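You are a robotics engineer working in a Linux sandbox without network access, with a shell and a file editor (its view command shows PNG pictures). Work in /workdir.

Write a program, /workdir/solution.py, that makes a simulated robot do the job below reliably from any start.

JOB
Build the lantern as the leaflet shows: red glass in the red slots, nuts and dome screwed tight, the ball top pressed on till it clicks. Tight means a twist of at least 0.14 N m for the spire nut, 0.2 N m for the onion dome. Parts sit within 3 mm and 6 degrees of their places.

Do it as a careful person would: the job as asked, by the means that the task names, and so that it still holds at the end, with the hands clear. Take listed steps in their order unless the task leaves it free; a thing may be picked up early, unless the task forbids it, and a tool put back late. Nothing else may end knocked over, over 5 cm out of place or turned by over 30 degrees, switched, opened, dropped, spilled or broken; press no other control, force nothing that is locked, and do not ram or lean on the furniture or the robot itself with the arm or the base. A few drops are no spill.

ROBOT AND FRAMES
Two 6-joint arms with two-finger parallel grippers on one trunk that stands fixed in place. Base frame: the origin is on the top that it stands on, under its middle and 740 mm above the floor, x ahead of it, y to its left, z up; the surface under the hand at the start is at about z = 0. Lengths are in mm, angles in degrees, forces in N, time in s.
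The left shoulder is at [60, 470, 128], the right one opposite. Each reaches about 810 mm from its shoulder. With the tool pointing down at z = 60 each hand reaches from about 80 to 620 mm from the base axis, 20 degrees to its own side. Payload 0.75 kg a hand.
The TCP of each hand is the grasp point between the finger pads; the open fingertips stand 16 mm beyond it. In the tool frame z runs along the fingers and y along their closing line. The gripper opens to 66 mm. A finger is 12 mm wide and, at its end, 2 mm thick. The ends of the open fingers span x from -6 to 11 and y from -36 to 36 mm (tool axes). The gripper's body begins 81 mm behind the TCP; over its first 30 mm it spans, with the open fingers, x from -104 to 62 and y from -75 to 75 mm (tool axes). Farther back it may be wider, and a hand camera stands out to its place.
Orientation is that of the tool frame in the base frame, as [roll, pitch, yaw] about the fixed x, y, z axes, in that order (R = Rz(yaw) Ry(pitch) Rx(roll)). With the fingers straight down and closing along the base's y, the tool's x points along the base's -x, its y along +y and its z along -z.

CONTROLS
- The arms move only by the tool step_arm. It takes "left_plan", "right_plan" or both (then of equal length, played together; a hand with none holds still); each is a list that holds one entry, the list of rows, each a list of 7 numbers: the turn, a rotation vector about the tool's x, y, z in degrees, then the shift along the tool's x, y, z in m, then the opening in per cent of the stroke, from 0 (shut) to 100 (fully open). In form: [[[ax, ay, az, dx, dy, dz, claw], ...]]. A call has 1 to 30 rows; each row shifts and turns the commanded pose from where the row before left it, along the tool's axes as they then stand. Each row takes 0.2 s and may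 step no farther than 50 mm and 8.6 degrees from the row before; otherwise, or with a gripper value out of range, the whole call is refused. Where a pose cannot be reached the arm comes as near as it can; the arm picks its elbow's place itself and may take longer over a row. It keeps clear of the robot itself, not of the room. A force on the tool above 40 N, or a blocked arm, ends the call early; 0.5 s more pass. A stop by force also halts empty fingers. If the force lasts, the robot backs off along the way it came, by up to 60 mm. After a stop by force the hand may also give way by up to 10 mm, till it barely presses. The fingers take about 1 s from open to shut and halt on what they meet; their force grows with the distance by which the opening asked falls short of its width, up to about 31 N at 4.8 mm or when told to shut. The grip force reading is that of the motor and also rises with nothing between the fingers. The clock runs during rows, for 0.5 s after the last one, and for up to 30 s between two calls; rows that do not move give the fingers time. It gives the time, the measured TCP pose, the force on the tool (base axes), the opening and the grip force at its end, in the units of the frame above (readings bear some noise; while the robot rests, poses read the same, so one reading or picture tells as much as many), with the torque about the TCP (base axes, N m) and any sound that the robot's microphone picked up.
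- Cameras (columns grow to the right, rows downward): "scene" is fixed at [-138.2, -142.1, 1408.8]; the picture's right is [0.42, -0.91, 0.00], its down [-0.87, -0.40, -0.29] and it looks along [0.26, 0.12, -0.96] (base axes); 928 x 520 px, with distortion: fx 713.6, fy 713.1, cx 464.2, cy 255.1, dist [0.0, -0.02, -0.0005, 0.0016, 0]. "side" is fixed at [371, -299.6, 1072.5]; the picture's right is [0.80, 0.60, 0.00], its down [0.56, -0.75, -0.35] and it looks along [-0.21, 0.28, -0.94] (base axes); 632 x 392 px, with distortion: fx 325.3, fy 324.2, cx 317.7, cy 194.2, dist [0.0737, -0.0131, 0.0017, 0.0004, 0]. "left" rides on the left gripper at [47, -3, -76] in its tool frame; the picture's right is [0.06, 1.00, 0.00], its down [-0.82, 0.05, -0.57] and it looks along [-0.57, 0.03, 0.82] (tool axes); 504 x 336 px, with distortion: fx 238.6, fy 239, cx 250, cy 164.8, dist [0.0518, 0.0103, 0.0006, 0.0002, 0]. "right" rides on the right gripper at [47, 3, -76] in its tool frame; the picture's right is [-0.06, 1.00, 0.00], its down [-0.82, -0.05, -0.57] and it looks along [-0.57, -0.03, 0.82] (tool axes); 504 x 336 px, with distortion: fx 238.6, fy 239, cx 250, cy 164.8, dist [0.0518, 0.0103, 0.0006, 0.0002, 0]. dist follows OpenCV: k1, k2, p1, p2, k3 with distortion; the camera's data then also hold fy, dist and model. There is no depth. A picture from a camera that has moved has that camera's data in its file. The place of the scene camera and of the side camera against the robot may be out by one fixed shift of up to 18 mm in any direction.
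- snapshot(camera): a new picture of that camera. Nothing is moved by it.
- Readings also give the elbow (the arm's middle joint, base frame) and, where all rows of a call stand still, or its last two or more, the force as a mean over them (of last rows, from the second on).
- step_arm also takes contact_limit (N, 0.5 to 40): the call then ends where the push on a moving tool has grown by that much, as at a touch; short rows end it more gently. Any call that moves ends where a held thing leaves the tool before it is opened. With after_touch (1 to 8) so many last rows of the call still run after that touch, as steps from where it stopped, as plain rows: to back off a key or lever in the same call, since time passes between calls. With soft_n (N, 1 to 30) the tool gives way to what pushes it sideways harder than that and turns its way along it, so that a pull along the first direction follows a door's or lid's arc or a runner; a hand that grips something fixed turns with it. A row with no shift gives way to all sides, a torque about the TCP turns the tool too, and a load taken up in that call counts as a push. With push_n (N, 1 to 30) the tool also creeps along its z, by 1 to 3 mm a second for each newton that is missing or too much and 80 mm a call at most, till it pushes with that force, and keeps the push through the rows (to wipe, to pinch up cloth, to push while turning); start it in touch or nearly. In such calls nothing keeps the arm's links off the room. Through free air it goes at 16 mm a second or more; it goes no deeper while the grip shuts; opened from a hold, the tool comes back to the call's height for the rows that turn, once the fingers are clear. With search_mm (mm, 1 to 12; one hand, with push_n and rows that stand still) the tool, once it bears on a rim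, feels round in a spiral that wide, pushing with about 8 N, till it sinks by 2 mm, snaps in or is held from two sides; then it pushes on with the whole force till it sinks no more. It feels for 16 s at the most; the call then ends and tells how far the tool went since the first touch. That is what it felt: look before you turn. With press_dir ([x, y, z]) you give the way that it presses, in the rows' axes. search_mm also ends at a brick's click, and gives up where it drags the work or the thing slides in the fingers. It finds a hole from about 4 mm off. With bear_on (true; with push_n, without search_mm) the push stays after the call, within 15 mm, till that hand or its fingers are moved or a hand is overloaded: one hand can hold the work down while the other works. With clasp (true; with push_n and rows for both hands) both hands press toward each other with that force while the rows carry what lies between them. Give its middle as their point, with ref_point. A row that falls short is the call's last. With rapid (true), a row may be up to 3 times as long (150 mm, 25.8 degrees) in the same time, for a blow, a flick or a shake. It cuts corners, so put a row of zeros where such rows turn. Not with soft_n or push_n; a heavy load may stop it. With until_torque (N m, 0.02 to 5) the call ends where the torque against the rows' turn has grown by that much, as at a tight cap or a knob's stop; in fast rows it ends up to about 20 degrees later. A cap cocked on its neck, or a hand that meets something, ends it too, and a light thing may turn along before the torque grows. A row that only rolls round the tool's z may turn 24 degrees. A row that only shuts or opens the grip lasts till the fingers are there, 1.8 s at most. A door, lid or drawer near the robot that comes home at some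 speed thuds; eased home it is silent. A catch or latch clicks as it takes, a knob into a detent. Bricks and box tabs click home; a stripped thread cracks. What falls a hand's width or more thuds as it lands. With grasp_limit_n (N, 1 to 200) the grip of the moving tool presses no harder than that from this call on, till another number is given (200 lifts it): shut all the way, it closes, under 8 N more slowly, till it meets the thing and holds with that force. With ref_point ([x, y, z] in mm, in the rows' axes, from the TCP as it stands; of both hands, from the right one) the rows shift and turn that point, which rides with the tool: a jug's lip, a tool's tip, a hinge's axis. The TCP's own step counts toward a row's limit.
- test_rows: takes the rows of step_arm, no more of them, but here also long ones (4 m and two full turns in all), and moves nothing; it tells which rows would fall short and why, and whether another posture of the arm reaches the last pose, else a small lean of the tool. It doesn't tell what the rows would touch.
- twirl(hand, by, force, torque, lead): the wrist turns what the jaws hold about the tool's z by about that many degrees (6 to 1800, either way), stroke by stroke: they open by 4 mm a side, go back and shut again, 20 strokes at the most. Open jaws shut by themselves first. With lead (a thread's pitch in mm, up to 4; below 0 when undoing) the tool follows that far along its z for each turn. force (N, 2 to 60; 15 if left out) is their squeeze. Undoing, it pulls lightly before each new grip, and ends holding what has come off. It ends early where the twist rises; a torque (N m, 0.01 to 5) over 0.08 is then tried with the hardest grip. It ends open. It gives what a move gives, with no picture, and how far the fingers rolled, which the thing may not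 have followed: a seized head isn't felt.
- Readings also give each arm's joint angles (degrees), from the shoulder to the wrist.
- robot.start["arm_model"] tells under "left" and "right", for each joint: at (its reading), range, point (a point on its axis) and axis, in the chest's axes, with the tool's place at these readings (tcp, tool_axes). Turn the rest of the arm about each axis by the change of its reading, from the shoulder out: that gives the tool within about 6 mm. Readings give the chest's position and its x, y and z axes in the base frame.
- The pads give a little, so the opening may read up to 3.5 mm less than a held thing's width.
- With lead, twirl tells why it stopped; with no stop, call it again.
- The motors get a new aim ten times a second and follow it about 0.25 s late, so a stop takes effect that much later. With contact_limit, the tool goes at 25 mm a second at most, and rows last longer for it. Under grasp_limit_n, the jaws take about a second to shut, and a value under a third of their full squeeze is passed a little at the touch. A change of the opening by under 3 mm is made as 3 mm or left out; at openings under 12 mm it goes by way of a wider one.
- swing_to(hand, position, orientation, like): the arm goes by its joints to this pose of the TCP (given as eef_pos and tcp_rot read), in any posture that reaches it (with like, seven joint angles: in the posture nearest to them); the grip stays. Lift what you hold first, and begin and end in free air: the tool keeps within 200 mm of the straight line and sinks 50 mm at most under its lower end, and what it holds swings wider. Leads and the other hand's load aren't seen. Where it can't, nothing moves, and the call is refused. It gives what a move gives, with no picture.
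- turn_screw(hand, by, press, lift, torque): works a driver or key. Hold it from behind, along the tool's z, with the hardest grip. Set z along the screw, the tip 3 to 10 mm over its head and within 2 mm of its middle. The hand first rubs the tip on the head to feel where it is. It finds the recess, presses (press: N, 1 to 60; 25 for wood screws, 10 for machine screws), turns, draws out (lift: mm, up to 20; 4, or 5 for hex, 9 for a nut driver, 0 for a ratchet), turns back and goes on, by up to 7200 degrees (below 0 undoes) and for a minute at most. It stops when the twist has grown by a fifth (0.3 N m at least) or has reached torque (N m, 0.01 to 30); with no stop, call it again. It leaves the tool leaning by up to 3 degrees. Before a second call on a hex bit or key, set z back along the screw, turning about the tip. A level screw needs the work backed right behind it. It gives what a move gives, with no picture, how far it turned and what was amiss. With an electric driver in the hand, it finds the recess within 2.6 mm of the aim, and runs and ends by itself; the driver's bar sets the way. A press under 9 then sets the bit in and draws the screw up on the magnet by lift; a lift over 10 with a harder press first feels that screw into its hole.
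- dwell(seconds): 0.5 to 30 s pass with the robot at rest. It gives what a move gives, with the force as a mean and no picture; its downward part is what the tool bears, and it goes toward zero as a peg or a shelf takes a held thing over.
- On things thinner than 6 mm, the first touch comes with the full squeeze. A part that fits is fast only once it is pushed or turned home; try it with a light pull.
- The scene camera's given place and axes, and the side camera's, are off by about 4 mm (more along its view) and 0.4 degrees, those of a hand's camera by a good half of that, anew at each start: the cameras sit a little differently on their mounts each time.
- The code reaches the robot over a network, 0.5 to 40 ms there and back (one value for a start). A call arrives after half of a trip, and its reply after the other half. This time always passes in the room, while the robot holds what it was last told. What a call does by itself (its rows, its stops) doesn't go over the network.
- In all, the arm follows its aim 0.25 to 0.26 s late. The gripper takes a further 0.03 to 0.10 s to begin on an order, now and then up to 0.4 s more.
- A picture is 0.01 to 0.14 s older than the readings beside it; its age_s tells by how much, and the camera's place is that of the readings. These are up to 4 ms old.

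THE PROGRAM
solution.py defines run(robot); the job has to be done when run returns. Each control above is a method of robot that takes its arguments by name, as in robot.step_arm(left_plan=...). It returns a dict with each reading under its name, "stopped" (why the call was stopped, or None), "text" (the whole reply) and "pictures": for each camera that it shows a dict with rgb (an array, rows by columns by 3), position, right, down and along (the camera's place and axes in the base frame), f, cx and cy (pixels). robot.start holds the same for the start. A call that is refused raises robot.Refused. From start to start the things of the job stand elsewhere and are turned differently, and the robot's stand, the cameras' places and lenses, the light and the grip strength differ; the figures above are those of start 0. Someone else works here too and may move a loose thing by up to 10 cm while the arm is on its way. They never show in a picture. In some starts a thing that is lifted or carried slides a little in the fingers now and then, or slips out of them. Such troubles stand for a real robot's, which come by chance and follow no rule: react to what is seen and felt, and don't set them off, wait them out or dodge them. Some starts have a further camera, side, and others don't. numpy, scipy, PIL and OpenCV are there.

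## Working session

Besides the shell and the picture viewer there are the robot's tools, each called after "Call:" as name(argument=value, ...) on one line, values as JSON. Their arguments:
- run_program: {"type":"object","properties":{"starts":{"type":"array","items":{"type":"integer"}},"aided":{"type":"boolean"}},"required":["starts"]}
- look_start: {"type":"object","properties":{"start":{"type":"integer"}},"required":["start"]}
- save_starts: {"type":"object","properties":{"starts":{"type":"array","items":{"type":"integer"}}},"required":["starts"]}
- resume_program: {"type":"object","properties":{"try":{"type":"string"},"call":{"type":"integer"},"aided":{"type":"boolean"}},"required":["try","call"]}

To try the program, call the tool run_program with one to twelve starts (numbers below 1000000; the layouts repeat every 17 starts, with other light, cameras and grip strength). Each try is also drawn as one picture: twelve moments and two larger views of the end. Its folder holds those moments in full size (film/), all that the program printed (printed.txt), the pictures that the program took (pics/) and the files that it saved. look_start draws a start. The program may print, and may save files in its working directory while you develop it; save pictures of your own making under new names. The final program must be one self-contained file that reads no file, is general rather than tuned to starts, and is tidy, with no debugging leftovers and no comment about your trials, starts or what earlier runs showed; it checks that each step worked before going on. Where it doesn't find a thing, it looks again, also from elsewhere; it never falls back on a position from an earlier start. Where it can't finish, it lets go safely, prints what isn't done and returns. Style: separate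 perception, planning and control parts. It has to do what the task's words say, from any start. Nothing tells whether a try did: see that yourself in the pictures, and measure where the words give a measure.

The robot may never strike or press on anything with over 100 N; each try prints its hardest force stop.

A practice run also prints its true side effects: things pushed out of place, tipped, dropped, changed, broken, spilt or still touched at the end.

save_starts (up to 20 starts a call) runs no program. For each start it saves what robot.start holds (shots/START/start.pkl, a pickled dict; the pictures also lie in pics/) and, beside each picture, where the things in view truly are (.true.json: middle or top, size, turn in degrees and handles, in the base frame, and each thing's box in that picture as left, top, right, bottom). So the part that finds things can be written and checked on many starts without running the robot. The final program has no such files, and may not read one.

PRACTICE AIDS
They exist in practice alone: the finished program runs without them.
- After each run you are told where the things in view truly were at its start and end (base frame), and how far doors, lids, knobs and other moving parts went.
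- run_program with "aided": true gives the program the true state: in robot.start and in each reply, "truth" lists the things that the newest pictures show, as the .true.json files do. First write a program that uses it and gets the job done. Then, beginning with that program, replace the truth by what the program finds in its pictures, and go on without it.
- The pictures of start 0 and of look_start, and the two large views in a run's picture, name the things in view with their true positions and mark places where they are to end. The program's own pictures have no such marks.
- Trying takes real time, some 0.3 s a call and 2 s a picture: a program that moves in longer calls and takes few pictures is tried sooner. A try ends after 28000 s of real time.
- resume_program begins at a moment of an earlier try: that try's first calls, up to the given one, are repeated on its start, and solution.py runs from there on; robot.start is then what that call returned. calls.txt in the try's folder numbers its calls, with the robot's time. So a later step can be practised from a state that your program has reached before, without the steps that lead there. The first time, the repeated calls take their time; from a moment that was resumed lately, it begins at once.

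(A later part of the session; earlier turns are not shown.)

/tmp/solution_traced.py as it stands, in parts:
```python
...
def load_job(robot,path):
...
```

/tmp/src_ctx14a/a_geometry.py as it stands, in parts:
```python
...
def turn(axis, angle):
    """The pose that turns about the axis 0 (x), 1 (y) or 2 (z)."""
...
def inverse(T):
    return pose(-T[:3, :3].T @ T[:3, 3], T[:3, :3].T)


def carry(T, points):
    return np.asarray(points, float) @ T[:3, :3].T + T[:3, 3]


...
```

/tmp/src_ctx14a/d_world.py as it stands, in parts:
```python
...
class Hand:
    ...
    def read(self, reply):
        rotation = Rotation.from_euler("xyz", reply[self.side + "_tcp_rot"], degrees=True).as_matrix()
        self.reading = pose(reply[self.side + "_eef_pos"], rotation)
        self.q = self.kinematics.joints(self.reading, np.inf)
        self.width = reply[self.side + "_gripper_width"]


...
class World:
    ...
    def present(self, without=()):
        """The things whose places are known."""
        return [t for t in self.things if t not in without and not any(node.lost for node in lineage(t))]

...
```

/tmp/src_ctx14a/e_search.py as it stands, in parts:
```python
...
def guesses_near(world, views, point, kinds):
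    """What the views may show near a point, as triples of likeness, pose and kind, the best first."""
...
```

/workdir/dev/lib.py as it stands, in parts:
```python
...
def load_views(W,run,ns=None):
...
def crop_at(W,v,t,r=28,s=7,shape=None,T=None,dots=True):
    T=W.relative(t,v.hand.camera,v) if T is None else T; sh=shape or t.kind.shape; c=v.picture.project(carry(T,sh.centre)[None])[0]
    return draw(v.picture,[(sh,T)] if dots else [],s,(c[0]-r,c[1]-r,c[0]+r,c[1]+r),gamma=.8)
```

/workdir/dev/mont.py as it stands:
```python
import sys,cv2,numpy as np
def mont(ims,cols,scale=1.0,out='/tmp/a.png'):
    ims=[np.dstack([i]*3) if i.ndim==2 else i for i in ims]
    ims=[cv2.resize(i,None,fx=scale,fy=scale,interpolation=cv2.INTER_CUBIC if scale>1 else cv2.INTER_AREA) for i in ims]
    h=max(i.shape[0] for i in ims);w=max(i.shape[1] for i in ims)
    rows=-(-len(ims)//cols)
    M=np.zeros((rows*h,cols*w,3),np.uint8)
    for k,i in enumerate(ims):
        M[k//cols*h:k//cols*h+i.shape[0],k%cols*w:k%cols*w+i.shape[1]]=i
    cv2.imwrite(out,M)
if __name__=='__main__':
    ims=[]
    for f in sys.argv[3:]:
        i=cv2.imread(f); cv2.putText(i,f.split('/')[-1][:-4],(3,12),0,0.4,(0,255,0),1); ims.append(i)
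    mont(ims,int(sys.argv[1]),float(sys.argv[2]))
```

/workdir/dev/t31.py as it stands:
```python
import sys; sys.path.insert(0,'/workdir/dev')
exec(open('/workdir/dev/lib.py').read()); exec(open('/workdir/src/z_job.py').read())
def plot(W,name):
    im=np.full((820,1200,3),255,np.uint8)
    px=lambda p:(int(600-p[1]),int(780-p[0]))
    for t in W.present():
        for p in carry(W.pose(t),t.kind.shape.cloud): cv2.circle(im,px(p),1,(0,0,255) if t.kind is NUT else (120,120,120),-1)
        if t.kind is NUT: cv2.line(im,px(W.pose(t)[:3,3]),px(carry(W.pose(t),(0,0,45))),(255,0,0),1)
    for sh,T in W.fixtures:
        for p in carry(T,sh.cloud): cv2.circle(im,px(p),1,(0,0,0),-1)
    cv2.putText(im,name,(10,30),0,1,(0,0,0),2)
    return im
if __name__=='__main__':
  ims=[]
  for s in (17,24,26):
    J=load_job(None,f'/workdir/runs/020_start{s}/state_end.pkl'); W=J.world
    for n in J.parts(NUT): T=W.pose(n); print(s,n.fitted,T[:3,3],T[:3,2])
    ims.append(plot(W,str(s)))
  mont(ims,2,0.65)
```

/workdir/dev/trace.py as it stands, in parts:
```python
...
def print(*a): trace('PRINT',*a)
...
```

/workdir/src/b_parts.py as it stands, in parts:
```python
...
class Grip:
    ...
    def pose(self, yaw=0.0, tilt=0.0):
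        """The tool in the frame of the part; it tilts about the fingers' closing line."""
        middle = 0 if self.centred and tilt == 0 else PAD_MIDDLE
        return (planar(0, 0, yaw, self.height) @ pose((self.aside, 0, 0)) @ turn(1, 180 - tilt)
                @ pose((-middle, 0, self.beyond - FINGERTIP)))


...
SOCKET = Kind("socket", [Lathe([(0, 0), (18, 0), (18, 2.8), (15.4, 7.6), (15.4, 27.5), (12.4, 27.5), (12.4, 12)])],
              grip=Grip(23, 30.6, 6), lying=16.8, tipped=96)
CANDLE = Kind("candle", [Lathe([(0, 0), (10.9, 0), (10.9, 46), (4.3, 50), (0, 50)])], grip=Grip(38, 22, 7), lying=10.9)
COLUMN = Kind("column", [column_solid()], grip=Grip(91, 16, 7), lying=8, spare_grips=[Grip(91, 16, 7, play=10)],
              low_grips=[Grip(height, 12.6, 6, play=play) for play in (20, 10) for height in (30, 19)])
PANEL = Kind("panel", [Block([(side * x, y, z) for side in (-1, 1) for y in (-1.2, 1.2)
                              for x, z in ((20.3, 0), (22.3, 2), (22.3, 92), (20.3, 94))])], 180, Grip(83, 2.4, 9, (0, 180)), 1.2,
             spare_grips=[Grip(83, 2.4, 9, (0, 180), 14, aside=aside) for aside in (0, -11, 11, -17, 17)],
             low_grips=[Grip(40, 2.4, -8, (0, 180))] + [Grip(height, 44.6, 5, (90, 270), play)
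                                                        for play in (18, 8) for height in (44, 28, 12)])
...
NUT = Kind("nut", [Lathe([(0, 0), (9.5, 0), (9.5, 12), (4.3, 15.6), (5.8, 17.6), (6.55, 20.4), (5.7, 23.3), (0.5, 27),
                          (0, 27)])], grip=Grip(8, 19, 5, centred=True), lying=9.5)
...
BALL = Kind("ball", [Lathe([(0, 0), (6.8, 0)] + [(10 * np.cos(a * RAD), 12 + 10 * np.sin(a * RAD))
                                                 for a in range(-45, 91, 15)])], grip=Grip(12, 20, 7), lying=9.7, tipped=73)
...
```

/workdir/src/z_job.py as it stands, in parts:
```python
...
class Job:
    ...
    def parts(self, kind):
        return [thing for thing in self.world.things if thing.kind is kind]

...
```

```bash
cd /workdir; cat src/f_planner.py
```

```text
# ======================================================================================
# Planning
# ======================================================================================

JOINT_LOW = np.array([-140, -45, 19, -110, 10, -171])
JOINT_HIGH = np.array([140, 79, 150, 110, 122, 171])
BODY_MARGIN, FINGER_MARGIN = 7.0, 1.5
PARKED = np.array([0, -8, 78, 0, 110, 0.0])
DOWN = np.array([0, 0, -1.0])
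HOVER = 45.0


def pointing(direction, tilt, roll):
    """The tool pointing down, tilted towards a heading and rolled."""
    return turn(2, direction) @ turn(1, 180 - tilt) @ turn(2, roll)


def hand_blocks(opening):
    """The solids of a hand in the tool frame, each with its shift and the margin that it has to keep."""
    fingers = [(block, np.array([0, side * opening / 2, 0]), FINGER_MARGIN if block.weight else 4.0)
               for side, shape in FINGERS.items() for block in shape.solids]
    return fingers + [(block, np.zeros(3), BODY_MARGIN) for block in HAND_BODY.solids]


class Space:
    """The room that one hand, with this opening and with what it holds, has among the things.

    hands are those that count, if not both as they stand; with a sweep, they are free to go down by that much.
    A hand that is grasping needs the gap between its fingers free, too.
    """

    def __init__(self, world, hand, opening, without=(), hands=None, sweep=0.0, grasping=False):
        self.world, self.hand = world, hand
        blocks = hand_blocks(opening)
        load = [t for t in world.present(without) if hand in lineage(t)]
        for thing in load:
            shape = thing.kind.shape
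            blocks.append((box(*zip(shape.low, shape.high)).moved(world.relative(thing, hand)), np.zeros(3), 2.0))
        self.corners = np.vstack([b.corners + at for b, at, _ in blocks])
        self.margins = np.concatenate([[margin if margin > FINGER_MARGIN else -9] * len(b.corners) for b, _, margin in blocks])
        if grasping:
            blocks.append((Block([(x, side * opening / 3, z - 2) for x, _, z in BLADE for side in (-1, 1)]), np.zeros(3), 3.5))
        self.planes = np.vstack([np.c_[b.planes[:, :3], b.planes[:, 3] - b.planes[:, :3] @ at - margin] for b, at, margin in blocks])
        self.first_plane = np.cumsum([0] + [len(b.planes) for b, _, _ in blocks])[:-1]
        clouds = [world.cloud([*without, *load])]
        self.floor = 0.0 if load else world.floor()
        for other in world.hands.values() if hands is None else hands:
            if other is not hand:
                elbow, wrist, tool = other.kinematics.frames(other.q)
                parts = [carry(tool, HAND_BODY.cloud)]
                parts += [carry(tool, shape.cloud + (0, side * other.width / 2, 0)) for side, shape in FINGERS.items()]
                parts += [np.linspace(elbow[:3, 3], wrist[:3, 3], 12) + 45 * d for d in np.vstack([np.eye(3), -np.eye(3)])]
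                clouds += [np.vstack(parts)[::2] + depth * DOWN for depth in np.linspace(0, sweep, 1 + int(sweep / 25))]
        self.cloud = np.vstack(clouds).astype(np.float32)

    def joints(self, T):
        q = self.hand.kinematics.joints(T)
        if q is not None:
            reading = q - self.world.joint_errors(self.hand, q)
            clear_of_wall = self.hand.kinematics.elbow_back(q)[1] > self.world.right_wall + 45
            if clear_of_wall and np.all((reading > JOINT_LOW) & (reading < JOINT_HIGH)):
                return q
        return None

    def room(self, T, enough=30.0):
        """The spare clearance with the tool at T, up to enough; negative where it collides or can't reach."""
        q = self.joints(T)
        if q is None:
            return -np.inf
        elbow, wrist = [frame[:3, 3] for frame in self.hand.kinematics.frames(q)[:2]]
        corners = carry(T, self.corners)
        spare = min(enough, np.min(corners[:, 2] - self.margins) - self.floor,
                    corners[:, 1].min() - self.world.right_wall - 5, self.world.far_wall - 5 - corners[:, 0].max())
        if corners[:, 2].min() < -0.5:
            spare = min(spare, -1.0)
        if spare < min(enough - 1, 0):
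            return spare
        reach = max(enough, 0) + BODY_MARGIN
        near = self.cloud[self.cloud[:, 2] > corners[:, 2].min() - reach]
        local = (near - T[:3, 3]) @ T[:3, :3]
        local = local[np.all((local > self.corners.min(axis=0) - reach) & (local < self.corners.max(axis=0) + reach), axis=1)]
        if len(local):
            spare = min(spare, np.maximum.reduceat(self.planes[:, :3] @ local.T + self.planes[:, 3:], self.first_plane).min())
        high = near[near[:, 2] > min(wrist[2], elbow[2]) - 43 - reach] - wrist
        if len(high):
            along = np.clip(high @ unit(elbow - wrist), 0, np.linalg.norm(elbow - wrist))
            spare = min(spare, np.linalg.norm(high - np.outer(along, unit(elbow - wrist)), axis=1).min() - 48)
        return spare

    def clear(self, a, b, spare):
        """Whether the straight way between two sets of joints keeps this clearance."""
        count = 2 + int(np.max(np.abs(b - a) * (9, 9, 8, 4, 4, 2)) / 14)
        shares = np.linspace(0, 1, count)[1:]
        return all(self.room(self.hand.kinematics.forward(a + share * (b - a)), spare + 1) >= spare
                   for share in sorted(shares, key=lambda s: abs(s - 0.5)))

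    def exits(self, q, spare):
        """Joints higher up that are reached from q on a clear way; the tool leans or draws in where it is short of reach."""
        T = self.hand.kinematics.forward(q)
        inward = unit((self.hand.kinematics.shoulder - T[:3, 3]) * (1, 1, 0))
        here = self.room(T)
        need = min(spare, here - 1.5) if np.isfinite(here) else -np.inf
        found = [(q, need)]
        for height in (25, 50, 90, 140, 200):
            for lean, pull in ((0, 0), (7, 0), (14, 0), (0, 40), (22, 0), (22, 40), (0, 100), (22, 100), (22, 170)):
                rotation = from_twist(np.r_[0, 0, 0, lean * np.cross(inward, DOWN)])[:3, :3] @ T[:3, :3]
                option = self.joints(pose(T[:3, 3] + pull * inward - height * DOWN, rotation))
                if option is not None and self.clear(q, option, need):
                    found.append((option, spare))
                    break
        trace_exits(spare, here, found)
        return found

    def path(self, start, goal):
        """A list of joints from start to goal along which the hand stays clear, or None."""
        middle = np.array([(start[0] + goal[0]) / 2, 0, 85, 0, 95, (start[5] + goal[5]) / 2])
        drawn_in = [np.array([q[0], 4, 76, 0, 100, q[5]]) for q in (start, goal)]
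        off_the_pole = np.outer((8, 18), (np.sign(self.hand.kinematics.shoulder[1]), 0, 0, 0, 0, 0))
        if self.clear(start, goal, 20):
            return [start, goal]
        for spare in (25.0, 15.0, 6.0, 1.0):
            ways = [([start, a, *via, b, goal], min(need1, need2) if not via and min(need1, need2) > max(spare - 6, 0) else spare)
                    for (a, need1), (b, need2) in itertools.product(self.exits(start, spare), self.exits(goal, spare))
                    for via in ([], [middle], drawn_in, *zip(a + off_the_pole, b + off_the_pole))]
            for points, need in sorted(ways, key=lambda way: sum(effort(a, b) for a, b in zip(way[0], way[0][1:]))):
                if all(self.clear(a, b, need) for a, b in zip(points[1:], points[2:-1])):
                    return [start] + [b for a, b in zip(points, points[1:]) if b is not a]
        return None


def effort(a, b):
    """About how many seconds the way between two sets of joints takes."""
    return np.max(np.abs(b - a) / (22, 25, 25, 40, 40, 40))


def strain(q):
    """A penalty for joints near the ends of their ranges."""
    return np.sum(np.maximum(1 - np.minimum(q - JOINT_LOW, JOINT_HIGH - q) / (10, 10, 14, 15, 15, 12), 0) ** 2)


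def viewpoint(space, point, distance, slant, unlike=(), without=(), roll=None, radius=12.0):
    """A tool pose from which the camera sees what is within a radius of a point, about slant degrees off the vertical.

    Directions that differ from those from the points in unlike are preferred.
    """
    world, hand = space.world, space.hand
    sights = [(-0.35, 0)] if roll is not None or radius > 35 else [(-0.33, 0), (-0.25, -0.5), (-0.25, 0.5)]
    rolls = [roll] if roll is not None else [hand.q[5], *range(-150, 151, 50)]
    leans = [(0, 0), *itertools.product(range(0, 360, 45), (15, 30, 45))]
    outward, options = heading(point - hand.kinematics.shoulder), []
    for (direction, tilt), angle, sight in itertools.product(leans, rolls, sights):
        T = pointing(outward + direction, tilt, angle + direction)
        ray = T[:3, :3] @ unit(np.array([*sight, 1]))
        T[:3, 3] = point - distance * ray - T[:3, :3] @ hand.camera.rest[:3, 3]
        q = space.joints(T) if carry(T, space.corners)[:, 2].min() > max(space.floor + 6, OVER_SHORT_PARTS) else None
        if q is not None:
            similar = sum(max(0, 1 - angle_between(ray, point - other) / 45) for other in unlike)
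            options.append((effort(hand.q, q) / 2 + 2 * strain(q) + abs(angle_between(ray, DOWN) - slant) / 12 + 4 * similar, T))
    others = world.solids(without=without, but=hand)
    probes = point + np.vstack([np.zeros(3), -12 * DOWN, radius * np.eye(3)[:2], -radius * np.eye(3)[:2]])
    best, least = None, np.inf
    for cost, T in sorted(options, key=lambda option: option[0])[:200]:
        if cost < least and space.room(T, 16) >= 15:
            back = inverse(T @ hand.camera.rest)
            cost += 12 * covered([(shape, back @ at) for shape, at in others], carry(back, probes), 0.95).mean()
            best, least = (T, cost) if cost < least else (best, least)
    return best


class Place:
    """Where a part can sit: at a pose on a host, or on the table if that is None.

    entry is the height over it at which the part starts to be guided, and stop that from which it has to be screwed or
    pressed home. A part that can't come from straight above comes from aside, which is a shift in the host's axes.
    A place in the air has a holder: the hand that holds the part there, in the posture that it then has.
    """

    def __init__(self, host, rest, entry=0.0, aside=(0, 0, 0), stop=0.0, holder=None):
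        self.host, self.rest, self.entry, self.aside, self.stop = host, rest, entry, np.array(aside, float), stop
        self.holder = holder

    def pose(self, world):
        return world.pose(self.host) @ self.rest

    def way(self, world):
        """The shifts from the seat by which a part leaves it."""
        aside, up = world.pose(self.host)[:3, :3] @ self.aside, -DOWN
        if self.aside.any():
            return [(self.entry + 8) * up, aside + (self.entry + 10) * up, 2 * aside + (self.entry + 35) * up]
        return [(self.entry + 25) * up]


def is_upright(T):
    return T[2, 2] > 0.8


def approach_cost(space, T, shifts):
    """The cost of coming to a tool pose by way of its shifted copies, and the joints there."""
    ends = [space.joints(pose(shift) @ T) for shift in [np.zeros(3), *shifts]]
    spare = -1 if any(q is None for q in ends) else 8
    for shift in [np.zeros(3), *shifts, 0.15 * shifts[0], 0.4 * shifts[0]]:
        spare = min(spare, space.room(pose(shift) @ T, 8)) if spare >= 0 else spare
    if spare < 0:
        return np.inf, None
    tried = sum(np.abs(to_twist(inverse(T) @ other)).max() < 12 for other in space.hand.failed_grasps)
    return 4 * np.mean([strain(q) for q in ends]) + 3 * (1 - spare / 8) ** 2 + abs(ends[0][5]) / 300 + 2 * tried, ends[0]


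class Move:
    """A way to carry a part to a place: the hand and its grip, the tool's pose on the part, and the part's on the host."""

    def __init__(self, cost, hand=None, grip=None, hold=None, place=None, seat=None):
        self.cost, self.hand, self.grip, self.hold, self.place, self.seat = cost, hand, grip, hold, place, seat


def grip_choices(kind, start, goal, seat):
    """The tilts with which a part may be held, each with the lean that the part may be left with, and a cost."""
    screwed, pressed = kind in (NUT, DOME) and goal.host is not None, kind is BALL and goal.host is not None
    if not is_upright(seat):
        choices = [(tilt, 0, ((tilt - 90) / 25) ** 2) for tilt in (90, 82, 98, 72, 108, 60, 120)]
    elif not is_upright(start):
        tilts = (32, 38, 44) if kind is BALL else (42, 46, 52, 58)
        leans = (2, 6, 12, 18) if kind in (NUT, BALL) else (0, 0)
        choices = [] if screwed or pressed or kind is PANEL else [(tilt, lean, (lean / 12) ** 2 + 4 * kind.is_long)
                                                                  for tilt, lean in zip(tilts, leans)]
    else:
        choices = [(tilt, 0, (tilt / 25) ** 2) for tilt in ((0,) if screwed else (0, 10, 20, 28, 36, 44))]
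    return [(sign * tilt, sign * lean, cost + 0.4 * (sign < 0 and is_upright(start)))
            for tilt, lean, cost in choices for sign in ((1, -1) if tilt else (1,))]


def tip_heights(T, opening):
    return carry(T, list(itertools.product((-2, 8), (-opening / 2 - 2, opening / 2 + 2), (FINGERTIP,))))[:, 2]


def off_the_table(start, hold, opening):
    """A hold on a part at the pose start, raised by as much as the open fingertips would be in the table."""
    return inverse(start) @ lifted(start @ hold, max(0.1 - tip_heights(start @ hold, opening).min(), 0))


def plan_move(world, part, start, source, goal):
    """The best way to bring a part from the pose start, at the place source (if any), to the place goal."""
    for grip in (part.kind.grip, *(part.kind.spare_grips if source is None else ())):
        move = plan_move_with(world, part, grip, start, source, goal)
        if move.hand:
            break
    return move


def plan_move_with(world, part, grip, start, source, goal):
    """The best such way with one grip. A part that is to be laid down may be taken askew; it turns between the pads."""
    kind, seat, best = part.kind, goal.pose(world), Move(np.inf)
    yaws1, yaws2 = [grip.yaws if is_upright(T) else (0, 180) for T in (start, seat)]
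    slants = [(0, 0)] if is_upright(seat) else list(itertools.product((0, -9, 9), (0, -12, 12, -24, 24)))
    way_out, way_in = [-HOVER * DOWN, *(source.way(world) if source else ())], goal.way(world)
    holders = [source.holder] if source and source.holder else []
    for hand in world.hands.values():
        if any(holder.side == hand.side for holder in holders):
            continue
        taking = Space(world, hand, grip.opening, [part], holders, grasping=source is None)
        leaving = Space(world, hand, grip.release, [part], [])
        for (tilt, lean, cost), (roll, skew) in itertools.product(grip_choices(kind, start, goal, seat), slants):
            cost += 0.6 * (np.abs(hand.q - PARKED).max() < 12) + abs(roll) / 30 + abs(skew) / 4
            if cost >= best.cost:
                continue
            leaning = pose((0, 0, grip.width / 2 * np.sin(abs(lean) * RAD))) @ turn(1, lean)
            holds = {yaw + roll: grip.pose(yaw + roll, tilt) @ turn(2, skew) for yaw in yaws1}
            if kind is COLUMN:
                holds = {yaw: off_the_table(start, hold, grip.opening) for yaw, hold in holds.items()}
            picks = [(yaw, *approach_cost(taking, start @ hold, way_out)) for yaw, hold in holds.items()]
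            picks = [pick for pick in picks if pick[1] < np.inf]
            puts = [(yaw, *approach_cost(leaving, seat @ turn(2, yaw) @ leaning @ grip.pose(0, tilt), way_in))
                    for yaw in yaws2 if picks]
            for (yaw1, cost1, q1), (yaw2, cost2, q2) in itertools.product(picks, puts):
                if cost2 < np.inf and (yaw2 - yaw1) % (kind.period or 1) == 0:
                    total = cost + cost1 + cost2 + (effort(hand.q, q1) + effort(q1, q2)) / 6
                    if total < best.cost:
                        best = Move(total, hand, grip, holds[yaw1], goal, goal.rest @ turn(2, yaw2) @ leaning @ turn(2, -yaw1))
    return best


def low_holds(world, part, start, hand):
    """The best few ways for a hand to pick up a fallen long part below its top, as triples of cost, grip and hold."""
    picks = []
    for rank, grip in enumerate(part.kind.low_grips):
        taking = Space(world, hand, grip.opening, [part], [], grasping=True)
        for yaw, tilt in itertools.product(grip.yaws, (90, -90, 75, -75, 60, -60, 105, -105)):
            hold = grip.pose(yaw, tilt)
            slant, tips = angle_between((start @ hold)[:3, 2], DOWN), tip_heights(start @ hold, grip.opening)
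            uneven = np.ptp(tips) if tips.min() < -0.9 else 0
            if slant < 50 and uneven < 5.5:
                hold = off_the_table(start, hold, grip.opening)
                cost = approach_cost(taking, start @ hold, [-HOVER * DOWN])[0] + uneven / 2
                picks.append((cost + (slant / 30) ** 2 + ((abs(tilt) - 90) / 25) ** 2 + rank / 4, grip, hold))
    return sorted((pick for pick in picks if pick[0] < np.inf), key=lambda pick: pick[0])[:6]


def plan_fetches(world, part, start, hand):
    """The best few ways for a hand to pick up a fallen long part and hold it upright where the other hand reaches it."""
    taker = Space(world, next(other for other in world.hands.values() if other is not hand), 0, [part], [])
    takes = [part.kind.grip.pose(yaw, tilt) for yaw in range(0, 360, part.kind.period or 90) for tilt in (-20, 20)]
    fetches = []
    for cost, grip, hold in low_holds(world, part, start, hand):
        space, offers = Space(world, hand, grip.release, [part], []), []
        for x, y, z, yaw in itertools.product((170, 230, 290), (-60, 0, 60), (150, 200), range(0, 360, 20)):
            seat = planar(x, y, yaw, z)
            q = space.joints(seat @ hold)
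            if q is not None and space.room(seat @ hold, 25) >= 25:
                hard = all(taker.joints(lifted(seat @ take, HOVER)) is None for take in takes)
                offers.append((4 * strain(q) + (abs(y) + z - 150) / 100 + abs(x - 230) / 200 + 3 * hard, seat, q))
        for extra, seat, q in sorted(offers, key=lambda offer: offer[0])[:2]:
            holder = copy.copy(hand)
            holder.q, holder.width = q, grip.width
            fetches.append(Move(cost + extra, hand, grip, hold, Place(None, seat, holder=holder), seat))
    return sorted(fetches, key=lambda fetch: fetch.cost)[:5]


def plan_return(world, part, move):
    """The move that undoes the start of a move of a part that is at rest now; None for one that a hand holds."""
    if isinstance(part.parent, Hand):
        return None
    place = part.place or Place(None, world.pose(part))
    return Move(0, move.hand, move.grip, move.hold, place, world.relative(part, place.host))


def plan_set_down(world, part, hand):
    """A tool pose that rests a held part on the table: upright if it is held by its top, else under the upright tool."""
    held, space = world.relative(part, hand), Space(world, hand, part.grip.release, [part], [])
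    tool = pose(rotation=held[:3, :3].T) if held[2, 2] < -0.5 else pointing(0, 0, 0)
    tool = lifted(tool, -min(carry(tool @ held, part.kind.shape.cloud)[:, 2].min(), tip_heights(tool, 0).min()))
    options = [spot.rest @ turn(2, yaw) @ tool for spot in free_spots(world, part, Place(None, world.pose(part)), 8)
               for yaw in range(0, 360, 30)]
    return min(options, key=lambda T: approach_cost(space, T, [-HOVER * DOWN])[0])


def free_spots(world, part, goal, count):
    """Places on the table with room round them, near a part and its goal; every other one is well within both arms' reach."""
    spots = np.array(list(itertools.product(range(110, 520, 15), range(-440, 440, 15))), float)
    room = cKDTree(world.cloud([part])[:, :2]).query(spots)[0] - (30 if part.kind.is_long else part.kind.shape.high[0])
    near, far = np.sort([np.linalg.norm(spots - h.kinematics.shoulder[:2], axis=1) for h in world.hands.values()], axis=0)
    costs = (sum(np.linalg.norm(spots - T[:2, 3], axis=1) for T in (world.pose(part), goal.pose(world))) / 400
             + np.maximum(70 - room, 0) / 20 + np.where(room < 20, np.inf, 0))
    places = []
    while len(places) < count and costs.min() < np.inf:
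        spot = spots[np.argmin(costs + (np.maximum(far - 520, 0) / 15 if len(places) % 2 else np.abs(near - 360) / 150))]
        places.append(Place(None, planar(*spot)))
        costs[np.linalg.norm(spots - spot, axis=1) < 60] = np.inf
    return places


def lying_at(world, kind, spot):
    """Places for a part to lie at a spot, across the way to the nearer arm, from where it is easily stood up."""
    toward = min((hand.kinematics.shoulder - spot.rest[:3, 3] for hand in world.hands.values()), key=np.linalg.norm)
    return [Place(None, spot.rest @ turn(2, heading(toward) + angle) @ resting_poses(kind)[1][0]) for angle in (75, -75)]


def cheapest_route(world, part, start, source, routes):
    """The first move of the cheapest of some routes, which are lists of places, with the cost of the whole route."""
    best = Move(np.inf)
    for route in routes:
        moves, total, T, last = [], 2.0 * len(route), start, source
        for place in route:
            if total + len(route) - len(moves) < best.cost:
                moves.append(plan_move(world, part, T, last, place))
                total, T, last = total + moves[-1].cost, place.pose(world), place
        if len(moves) == len(route) and total < best.cost:
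            best, best.cost = moves[0], total
    return best


def plan_route(world, part, start, source, goal, stations):
    """The first move of the best way to bring a part to its goal: directly, or with new grips at stations or in the air."""
    routes = [[goal]] + [[station, goal] for station in stations]
    if not is_upright(start) and not part.kind.is_long:
        routes += [[place, station, goal] for station in stations for place in lying_at(world, part.kind, station)]
    moves = [cheapest_route(world, part, start, source, routes)]
    if part.kind.is_long and part.parent is None:
        for hand in world.hands.values():
            for fetch in plan_fetches(world, part, start, hand):
                fetch.cost += cheapest_route(world, part, fetch.seat, fetch.place, routes).cost
                if fetch.cost < np.inf:
                    moves.append(fetch)
                    break
    return min(moves, key=lambda move: move.cost)


def plan_laying(world, part, hand, holds, place):
    """The first way to lay a long part down at a place that one of some low holds gives."""
    for (cost, grip, hold), yaw in itertools.product(holds, range(0, 360, part.kind.period or 15)):
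        seat = place.rest @ turn(2, yaw)
        drop = max(0.1 - tip_heights(seat @ hold, grip.release).min(), 0)
        if drop < 6 and abs((seat @ hold)[2, 1]) < 0.15 and (seat @ hold)[2, 2] < -0.8:
            seat = lifted(seat, drop)
            cost += approach_cost(Space(world, hand, grip.release, [part], []), seat @ hold, place.way(world))[0]
            if cost < np.inf:
                return Move(cost, hand, grip, hold, place, seat)
    return Move(np.inf)


def plan_clearing(world, part, start, source, goal, stations):
    """A move that lays a fallen long part in the open, from where it can be brought to its goal."""
    holds = {hand: low_holds(world, part, start, hand) for hand in world.hands.values()}
    for spot in free_spots(world, part, goal, 10)[1::2]:
        for place in lying_at(world, part.kind, spot):
            moves = [plan_laying(world, part, hand, holds[hand], place) for hand in holds]
            move = min(plan_move(world, part, start, source, place), *moves, key=lambda move: move.cost)
            if move.hand and plan_route(world, part, place.pose(world), place, goal, stations).hand:
                return move
    return Move(np.inf)


class Drag(Move):
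    """A move in which a fallen part is dragged by a shift, under the fingertips."""

    OPENINGS = {PANEL: 30.0, COLUMN: 7.0}

    def __init__(self, cost, hand, part, start, hold, shift):
        end = pose(shift) @ start
        super().__init__(cost, hand, part.kind.grip, hold, Place(None, end), end)
        self.shift, self.opening = shift, self.OPENINGS[part.kind]


def drag_shifts(world, part):
    """Level shifts that take a fallen part to where it has more room without meeting anything, each with a cost."""
    start, others = world.pose(part), world.solids(without=[part])
    points, tree = carry(lifted(start, 3), part.kind.shape.cloud[::3]), cKDTree(world.cloud([part])[:, :2])
    room, options = tree.query(points[:, :2])[0].min(), []
    for direction in heading(start[:, 2]) + np.arange(0, 360, 15):
        shifts = np.array([polar(length, direction) for length in range(0, 200, 4)])
        paths = points + shifts[:, None]
        met = within(others, paths.reshape(-1, 3)).reshape(paths.shape[:2]).sum(axis=1)
        free = np.minimum.accumulate((met <= met[0]) & np.all(on_the_table(world, paths[..., :2]) == paths[..., :2], axis=(1, 2)))
        for shift, path in zip(shifts[free][::3], paths[free][::3]):
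            gain = min(tree.query(path[:, :2])[0].min(), 30) - room
            if gain > 9:
                options.append((np.linalg.norm(shift) / 60 - gain / 6, shift))
    return sorted(options, key=lambda option: option[0])


def plan_drag(world, part):
    """The best way to drag a long part that lies hemmed in into the open."""
    start, shape, opening = world.pose(part), part.kind.shape, Drag.OPENINGS[part.kind]
    middle, best = carry(start, shape.centre), Move(np.inf)
    if np.ptp(carry(start, shape.cloud)[:, 2]) > 45:
        return best
    spaces = [Space(world, hand, opening, [part], []) for hand in world.hands.values()]
    for (cost, shift), space, yaw in itertools.product(drag_shifts(world, part)[:20], spaces, (0, 180)):
        across = heading(start[:, 2]) + yaw + 90 * (part.kind is PANEL)
        T = planar(*middle[:2], across, middle[2] + part.kind.lying + FINGERTIP) @ pointing(0, 0, 0) @ pose((-PAD_MIDDLE, 0, 0))
        if cost < best.cost:
            way = [share * shift - 2 * DOWN for share in np.linspace(0, 1, 9)]
            cost += approach_cost(space, T, [-HOVER * DOWN, shift - HOVER * DOWN, *way])[0]
            if cost < best.cost:
                best = Drag(cost, space.hand, part, start, inverse(start) @ T, shift)
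    return best


def plan_next(world, part, goal, others):
    """The next move of a part towards its goal, where other places of its kind may serve as stations; or None.

    A long part that has fallen can have either end for its top.
    """
    if part.kind.is_long:
        stations = [place for place in others if all(thing.place is not place for thing in world.things)]
        attempts = [(plan_route, stations)] + [(plan_clearing, stations)] * (part.parent is None)
    else:
        spots = free_spots(world, part, goal, 16)
        attempts = [(plan_route, spots[:6]), (plan_route, spots[6:])]
    for planner, stations in attempts:
        move = planner(world, part, world.pose(part), part.place, goal, stations)
        if part.kind.is_long and part.parent is None:
            world.reverse(part)
            other = planner(world, part, world.pose(part), part.place, goal, stations)
            if other.cost < move.cost:
                return other
            world.reverse(part)
        if move.hand:
            return move
    move = plan_drag(world, part) if part.kind.is_long and part.parent is None else Move(np.inf)
    return move if move.hand else None
```

```bash
cd /workdir; cat dev/lib.py | head -60; cat dev/state.py; ls dev | tr '\n' ' '; grep -l "guesses_near" dev/*.py
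```

```text
import glob,os,pickle,json,time,sys
def trace(*a): print(*a)
def trace_fit(*a): pass
def trace_hunt(W,t,*a): print("hunted",*a)
for f in sorted(glob.glob('/workdir/src/[a-y]_*.py')): exec(compile(open(f).read(),f,'exec'))
from mont import mont
np.set_printoptions(linewidth=200,suppress=True,precision=2)
def campose(d):
    u,_,v=np.linalg.svd(np.array([d['right'],d['down'],d['along']]).T); return pose(d['position'],u@v)
def loadpic(f):
    d=json.load(open(f[:-4]+'.json')); d['rgb']=cv2.imread(f)[...,::-1].copy(); return d
def draw(pic,items,s=2,crop=None,others=[],gamma=1,sp=3):
    im=cv2.resize((255*(pic.rgb[...,::-1]/255)**gamma).astype(np.uint8),None,fx=s,fy=s,interpolation=cv2.INTER_CUBIC)
    for i,(sh,T) in enumerate(items):
        o=Outline(pic,sh,T,others+items[:i]+items[i+1:],sp)
        for p,t in zip(o.pixels,o.on_table): cv2.circle(im,tuple(((p+.5)*s*16-8).astype(int)),10 if s<4 else 16,(0,255,0) if t else (255,0,255),-1,cv2.LINE_AA,4)
    if crop is not None:
        x0,y0,x1,y1=[max(0,int(c*s)) for c in crop]; im=im[y0:y1,x0:x1]
    return im
def tune(make,x0,views,steps,rounds=3,cov=np.diag([2,2,2,.7,.7,.7])**2):
    """views: list of [pic,T,others]; coordinate search on sharp edge score."""
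    x=dict(x0)
    def score(x,update=False):
        sh=make(**x); t=0
        for v in views:
            f=refine(v[0],sh,v[1],cov if len(v)<4 else v[3],v[2],np.zeros(6))
            if f is None: continue
            t+=f.match
            if update: v[1]=f.T
        return t/len(views)
    for r in range(rounds):
        score(x,True)
        for k,st in steps.items():
            st=st/(1.4**r); ds=np.array([-1,0,1.])*st; sc=[score({**x,k:x[k]+d}) for d in ds]
            a,b,_=np.polyfit(ds,sc,2); x[k]=round(x[k]+(np.clip(-b/2/a,-st,st) if a<0 else ds[np.argmax(sc)]),2)
        print({k:float(v) for k,v in x.items()},round(score(x,True),3),flush=True)
    return x
def mkview(W,e):
    h=W.hands[e['h']]; h.read(e['o']); return View(h,e['pic'])
def calib(s,run='004'):
    st=pickle.load(open(f'/workdir/shots/{s}/start.pkl','rb')); W=World(st)
    L=pickle.load(open(f'/workdir/runs/{run}_start{s}/log.pkl','rb'))
    t=[t for t in json.load(open(f'/workdir/shots/{s}/pics/000_scene.true.json'))['things'] if 'base' in t['name']][0]
    B=W.add(BASE); W.put(B,None,planar(*t['centre'][:2],t['yaw']+60),[3,3,.5,0.05,0.05,2]); V=[]
    for e in L:
        if e['kind']=='pic' and e['h'] in W.hands:
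            v=mkview(W,e); V.append(v)
            if e['tag']=='base':
                f=W.fit(v,B); W.absorb(v,B,f); v.cost=f.cost
    return W,V
def load_run(run):
    """World with calibrated errors and all views of a try."""
    s=int(run.split('start')[1]); D=f'/workdir/runs/{run}'
    st=pickle.load(open(f'/workdir/shots/{s%17}/start.pkl','rb'))
    for h in('left','right'): st['pictures'][h]=loadpic(f'{D}/pics/000_{h}.png')
    W=World(st); base=W.add(BASE); x,P,rest=pickle.load(open(D+'/w.pkl','rb')); n=len(W.x); W.x=x[:n].copy(); W.P=P[:n,:n].copy(); base.rest=rest; base.lost=False
    V=[]
    for f in sorted(glob.glob(D+'/pics/*.png')):
        h=f[:-4].split('_')[-1]
        if h in W.hands and '/000_' not in f: v=View(W.hands[h],loadpic(f)); v.width=66; v.n=f.split('/')[-1][:3]; V.append(v)


def save_state(L,name,**extra):
    W=L.world; nodes=[None]+list(W.hands.values())+W.things
    d=dict(x=W.x,P=W.P,things=[(t.kind.name,nodes.index(t.parent),t.rest,t.lost) for t in W.things],places=[t.place and (t.place.rest,t.place.entry,t.place.aside,t.place.stop) for t in W.things],walls=(W.far_wall,W.right_wall,W.left_edge),
           qs=[(h.q,h.width) for h in W.hands.values()],cams=[h.camera.rest for h in W.hands.values()],kin=[h.kinematics.__dict__ for h in W.hands.values()],arms=[(a.command,a.opening,a.trim) for a in L.arms],extra=extra,n=_T['n'],fitted=[t.fitted for t in W.things])
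    if 'job' in _T: d['reds']=(_T['job'].red_slots,[W.things.index(p) for p in _T['job'].red_panels])
    pickle.dump(d,open(f'state_{name}.pkl','wb')); trace('CHECKPOINT',name,'call',_T['n'])
def load_state(robot,path):
    d=pickle.load(open(path,'rb')); s=int(path.split('start')[1].split('/')[0].split('_')[0].split('.')[0])
    L=Lookout.__new__(Lookout); W=L.world=World(pickle.load(open(f'/workdir/shots/{s%17}/start.pkl','rb')))
    kinds={k.name:k for k in globals().values() if isinstance(k,Kind)}
    for t in d['things']: W.add(kinds[t[0]])
    nodes=[None]+list(W.hands.values())+W.things
    for t,(_,p,r,l) in zip(W.things,d['things']): t.parent,t.rest,t.lost=nodes[p],r,l
    for t,p in zip(W.things,d.get('places',[])): t.place=p and Place(t.parent,*p)
    for t,f in zip(W.things,d.get('fitted',[])): t.fitted=f
    W.x,W.P=d['x'],d['P']; W.far_wall,W.right_wall,W.left_edge=(*d['walls'],535)[:3]
    for h,c,k in zip(W.hands.values(),d['cams'],d['kin']):
        h.camera.rest=c; h.kinematics.__dict__.update(k)
        if robot and 'left_eef_pos' in robot.start: h.read(robot.start)
    if not robot:
        for h,(q,w) in zip(W.hands.values(),d.get('qs',[])): h.q,h.width=q,w
    if not robot: robot=type('R',(),{'start':{'left_eef_pos':0}})
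    L.arms=[Arm(robot,W,s) for s in('left','right')]
    for a,(c,o,t) in zip(L.arms,d['arms']): a.command,a.opening,a.trim=c,o,t
    if robot and 'left_eef_pos' not in robot.start: L.arms[0].note(robot.dwell(seconds=0.5))
    for a in L.arms: a.relax()
    _T['n']=d['n']; _T['L']=L
    return L,d['extra']
def load_job(robot,path):
    L,ex=load_state(robot,path); d=pickle.load(open(path,'rb')); W=L.world
    J=Job.__new__(Job); J.lookout,J.world=L,W; J.handler=Handler(L); J.fastener=Fastener(J.handler); J.base,J.leaflet=W.things[:2]; J.racks=W.things[2:4]
    J.red_slots,J.red_panels=d['reds'][0],[W.things[i] for i in d['reds'][1]]; _T['job']=J
    J.fit_all=lambda parts,places: Job.fit_all(J,parts,[q for q in places if not any(p.fitted and p.place.host is q.host and np.allclose(p.place.rest,q.rest) for p in parts)])
    return J
an1.py an2.py ba0.py build.py drop.py dropsim.py ed.py fake.py final.py kin0.py lib.py mkresume.py mont.py names.py plansim.py seg.sh state.py sum.sh t1.py t10.py t11.py t12.py t13.py t14.py t15.py t16.py t17.py t18.py t19.py t2.py t20.py t21.py t22.py t23.py t24.py t25.py t26.py t27.py t28.py t29.py t3.py t30.py t31.py t32.py t33.py t34.py t35.py t36.py t37.py t38.py t39.py t4.py t40.py t41.py t42.py t43.py t44.py t45.py t46.py t47.py t48.py t49.py t5.py t50.py t51.py t52.py t53.py t54.py t55.py t56.py t57.py t58.py t59.py t6.py t60.py t61.py t62.py t63.py t64.py t7.py t8.py t9.py tiptest.py top.py top2.py tr.sh trace.py x1.py x2.py x3.py x4.py x5.py x6.py x7.py xc.py zoom.py 
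```

```bash
cd /workdir; sed -n 60,100p dev/lib.py; cat dev/t64.py | head -30
```

```text
        if h in W.hands and '/000_' not in f: v=View(W.hands[h],loadpic(f)); v.width=66; v.n=f.split('/')[-1][:3]; V.append(v)
    return W,base,V
def topview(a): return np.ascontiguousarray((np.clip(a,0,1)*255).astype(np.uint8).transpose(1,0,*range(2,a.ndim))[::-1,::-1])
def joint_log(run,state=None):
    """per hand: list of (n, t, q_cmd rows, q_read, width, options)"""
    s=int(run.split('start')[1].split('_')[0]); st=pickle.load(open(f'/workdir/shots/{s%17}/start.pkl','rb')); W=World(st)
    L=pickle.load(open(f'/workdir/runs/{run}/log.pkl','rb')); out={'left':[],'right':[]}; cmd={}
    if state: cmd=dict(zip(('left','right'),[a[0] for a in pickle.load(open('/workdir/runs/'+state,'rb'))['arms']]))
    for n,name,k,o in L:
        for h,H in W.hands.items():
            if name=='swing_to' and k['hand']==h: cmd[h]=pose(k['position'],Rotation.from_euler('xyz',k['orientation'],degrees=True).as_matrix())
            if name=='step_arm' and h+'_plan' in k and h in cmd:
                qs=[H.kinematics.joints(cmd[h])]
                for r in k[h+'_plan'][0]:
                    cmd[h]=cmd[h]@from_twist(np.r_[np.array(r[3:6])*1000,r[:3]]); qs.append(H.kinematics.joints(cmd[h]))
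                H.read(o)
                if not o['stopped'] and all(q is not None for q in qs): out[h].append((n,o['t'],np.array(qs),H.q.copy(),H.width,o))
    return out,W
_T={'n':0}
exec(open('/workdir/dev/state.py').read())
def load_views(W,run,ns=None):
    D=f'/workdir/runs/{run}'; V={}; hands=list(W.hands.values())
    recs=pickle.load(open(D+'/views.pkl','rb'))
    files=sorted([f for f in glob.glob(D+'/pics/*.png') if '/000_' not in f],key=lambda f:int(f.split('/')[-1].split('_')[0]))
    keep=[(h.q,h.width) for h in hands]
    for (n,side,js),f in list(zip(recs[::-1],files[::-1]))[::-1]:
        assert f.endswith(side+'.png')
        if ns is None or n in ns:
            for H,(q,w) in zip(hands,js): H.q,H.width=q,w
            v=View(hands,W.hands[side],loadpic(f)); v.n=n; V[n]=v
    for h,(q,w) in zip(hands,keep): h.q,h.width=q,w
    return V
def crop_at(W,v,t,r=28,s=7,shape=None,T=None,dots=True):
    T=W.relative(t,v.hand.camera,v) if T is None else T; sh=shape or t.kind.shape; c=v.picture.project(carry(T,sh.centre)[None])[0]
    return draw(v.picture,[(sh,T)] if dots else [],s,(c[0]-r,c[1]-r,c[0]+r,c[1]+r),gamma=.8)
import pickle,glob,re,numpy as np
np.set_printoptions(precision=3,suppress=True,linewidth=200)
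for d in sorted(glob.glob('/workdir/runs/03[36]_start*')):
    L=pickle.load(open(d+'/log.pkl','rb')); back=[];fwd=[];gf=[]
    for n,name,k,o in L:
        if name!='step_arm': continue
        side='left' if 'left_plan' in k else 'right'; R=np.array(k[side+'_plan'][0])
        if np.abs(R[:,[0,1,3,4,5]]).max()<1e-9 and np.abs(R[:,2]).sum()>30:
            tw=o[side+'_wrist_torque'][2]
            if R[-1,6]>0 and R[:,2].sum()<0: back.append(tw)
            elif R[-1,6]==0 and o[side+'_gripper_width']<25 and R[:,2].sum()>100: fwd.append(tw); gf.append(o[side+'_grip_force'])
    T=[np.array(re.search(r'\[([^\[]*)\] (\S+)$',l.strip())[1].split(),float) for l in open(d+'/trace.txt') if '] tighten' in l and float(l.split()[-1])<30]
    if T: print(d[-11:],'grip',np.median(gf),'back %.3f sd %.3f'%(np.mean(back),np.std(back)),'fwd %.3f'%np.median(fwd),'tight mean',np.array([t.mean() for t in T]))
```

```bash
cd /workdir; export OMP_NUM_THREADS=1 OPENBLAS_NUM_THREADS=1; cat > dev/t65.py <<'E'
exec(open('/workdir/dev/t31.py').read().split("\nif __name__")[0])
J=load_job(None,'/workdir/runs/037_start68/state_end.pkl'); W=J.world
for t in W.present():
    if not t.kind.is_long: print(t.kind.name,W.pose(t)[:3,3],W.pose(t)[:3,2])
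V=load_views(W,'037_start68',set(range(872,883))); print(list(V))
views=list(V.values())[-5:]
pt=np.array([296,-486,10.])
ims=[]
for tipped in (90,100,105,110,115):
    NUT.tipped=tipped
    c=carry(turn(1,tipped)@pose(-NUT.shape.centre),NUT.shape.cloud); NUT.lying=-c[:,2].min()
    g=guesses_near(W,views,pt,[NUT]); print(tipped,NUT.lying,g[0][0],g[0][1][:3,2])
    if tipped in(90,110):
        n=J.parts(NUT)[0]
        ims+=[crop_at(W,v,n,T=inverse(W.pose(v.hand.camera,v))@g[0][1],r=30,s=5) for v in views]
mont(ims,5,1)
E
python3 dev/t65.py
```

```text
base [314.76  14.75   0.31] [0.01 0.   1.  ]
leaflet [565.   5.   0.] [0. 0. 1.]
column rack [137.37 252.57  -0.68] [-0.01  0.01  1.  ]
panel rack [287.02 322.51  -0.64] [0. 0. 1.]
roof [ 271.15 -192.25   -0.29] [0. 0. 1.]
socket [315.17  14.65  17.85] [0.01 0.02 1.  ]
candle [313.84  14.83  29.34] [ 0.01 -0.    1.  ]
dome [ 446.36 -312.58    0.56] [-0.    0.01  1.  ]
ball [ 246.81 -321.35   -0.36] [-0. -0.  1.]
nut [156.02  17.37   0.18] [-0. -0.  1.]
nut [ 151.39 -258.11    8.93] [-0.99  0.15  0.  ]
[872, 874, 876, 878, 880, 882]
identify [ 296. -486.   10.] [('nut', np.float64(1.15), 0), ('nut', np.float64(0.93), 1)]
90 9.5 1.1536284330922055 [-0.1  -0.99 -0.  ]
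identify [ 296. -486.   10.] [('nut', np.float64(1.45), 0), ('nut', np.float64(0.93), 1)]
100 9.095201387115582 1.449931850252873 [-0.22 -0.96 -0.18]
identify [ 296. -486.   10.] [('nut', np.float64(1.54), 0), ('nut', np.float64(0.93), 1)]
105 8.788066782092368 1.5367378773128282 [-0.2  -0.94 -0.27]
identify [ 296. -486.   10.] [('nut', np.float64(1.57), 0), ('nut', np.float64(0.93), 1)]
110 8.70804534307123 1.5709995115804793 [-0.19 -0.92 -0.33]
identify [ 296. -486.   10.] [('nut', np.float64(1.34), 0), ('nut', np.float64(0.93), 1)]
115 9.30761335116776 1.3430970940486928 [-0.16 -0.9  -0.41]
```

View /tmp/a.png

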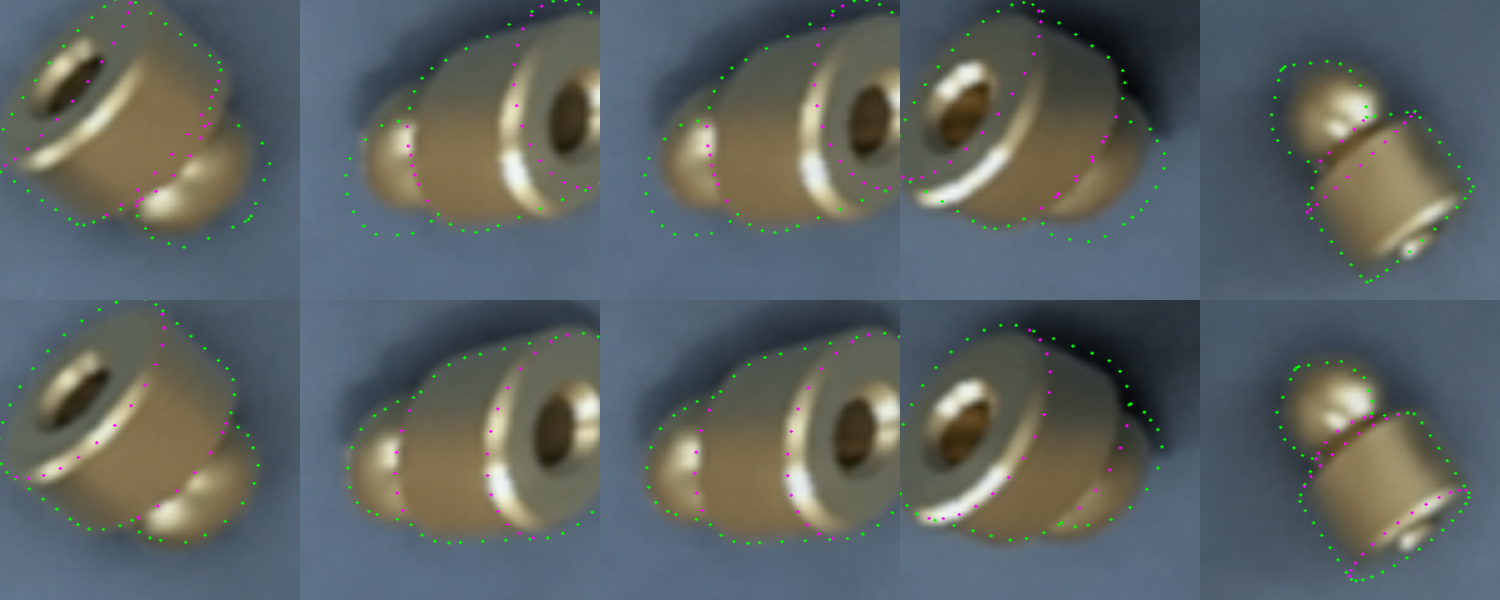

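```bash
cd /workdir; export OMP_NUM_THREADS=1 OPENBLAS_NUM_THREADS=1; cp -r src /tmp/src_ctx15a; cat > /tmp/h.py <<'E'
exec(open('/workdir/dev/lib.py').read())
for kind,ts in ((SOCKET,[96]),(CANDLE,[90]),(COLUMN,[90]),(PANEL,[90]),(NUT,[90,107,108,109,110]),(BALL,[73])):
    for t in ts:
        R=turn(1,t)@turn(2,90*(kind is PANEL))@pose(-kind.shape.centre)
        print(kind.name,t,kind.lying,-carry(R,kind.shape.cloud)[:,2].min(),len(kind.shape.cloud))
E
python3 /tmp/h.py; grep -n "class Shape" -A32 src/a_geometry.py; grep -n "cloud" src/a_geometry.py
```

```text
187:class Shape:
188-    """A rigid set of solids."""
189-
190-    def __init__(self, solids):
191-        self.solids = list(solids)
192-        blocks = [s.planes for s in self.solids if isinstance(s, Block)]
193-        self.planes = np.vstack(blocks + [np.zeros((0, 4))])
194-        self.first_plane = np.cumsum([0] + [len(b) for b in blocks])[:-1]
195-        self.cones = np.vstack([s.cones for s in self.solids if isinstance(s, Lathe)] + [np.zeros((0, 6))])
196-        corners = [s.corners for s in self.solids if isinstance(s, Block)]
197-        corners += [[(x + r, y + r, z1), (x - r, y - r, z0)]
198-                    for x, y, z0, z1, r0, k in self.cones for r in [max(r0, r0 + k * (z1 - z0))]]
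199-        low, high = np.vstack(corners).min(axis=0), np.vstack(corners).max(axis=0)
200-        self.low, self.high = low, high
201-        self.centre, self.radius = (low + high) / 2, np.linalg.norm(high - low) / 2
202-
203-    @cached_property
204-    def cloud(self):
205-        """Points spread over the surface."""
206-        spacing = np.clip((self.radius / 60) ** 2, 3, 12)
207-        points = np.vstack([solid.surface(spacing) for solid in self.solids])
208-        return points[np.unique((points / spacing).round(), axis=0, return_index=True)[1]]
209-
210-    def contains(self, points):
211-        inside = np.zeros(len(points), bool)
212-        if len(self.planes):
213-            depths = points @ self.planes[:, :3].T + self.planes[:, 3]
214-            inside |= (np.maximum.reduceat(depths, self.first_plane, axis=1) <= 0).any(axis=1)
215-        for x, y, z0, z1, r0, slope in self.cones:
216-            z = points[:, 2]
217-            inside |= (z >= z0) & (z <= z1) & (np.hypot(points[:, 0] - x, points[:, 1] - y) <= r0 + slope * (z - z0))
218-        return inside
219-
204:    def cloud(self):Traceback (most recent call last):
  File "/tmp/h.py", line 1, in <module>
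    exec(open('/workdir/dev/lib.py').read())
    ~~~~^^^^^^^^^^^^^^^^^^^^^^^^^^^^^^^^^^^^
  File "<string>", line 6, in <module>
ModuleNotFoundError: No module named 'mont'
```

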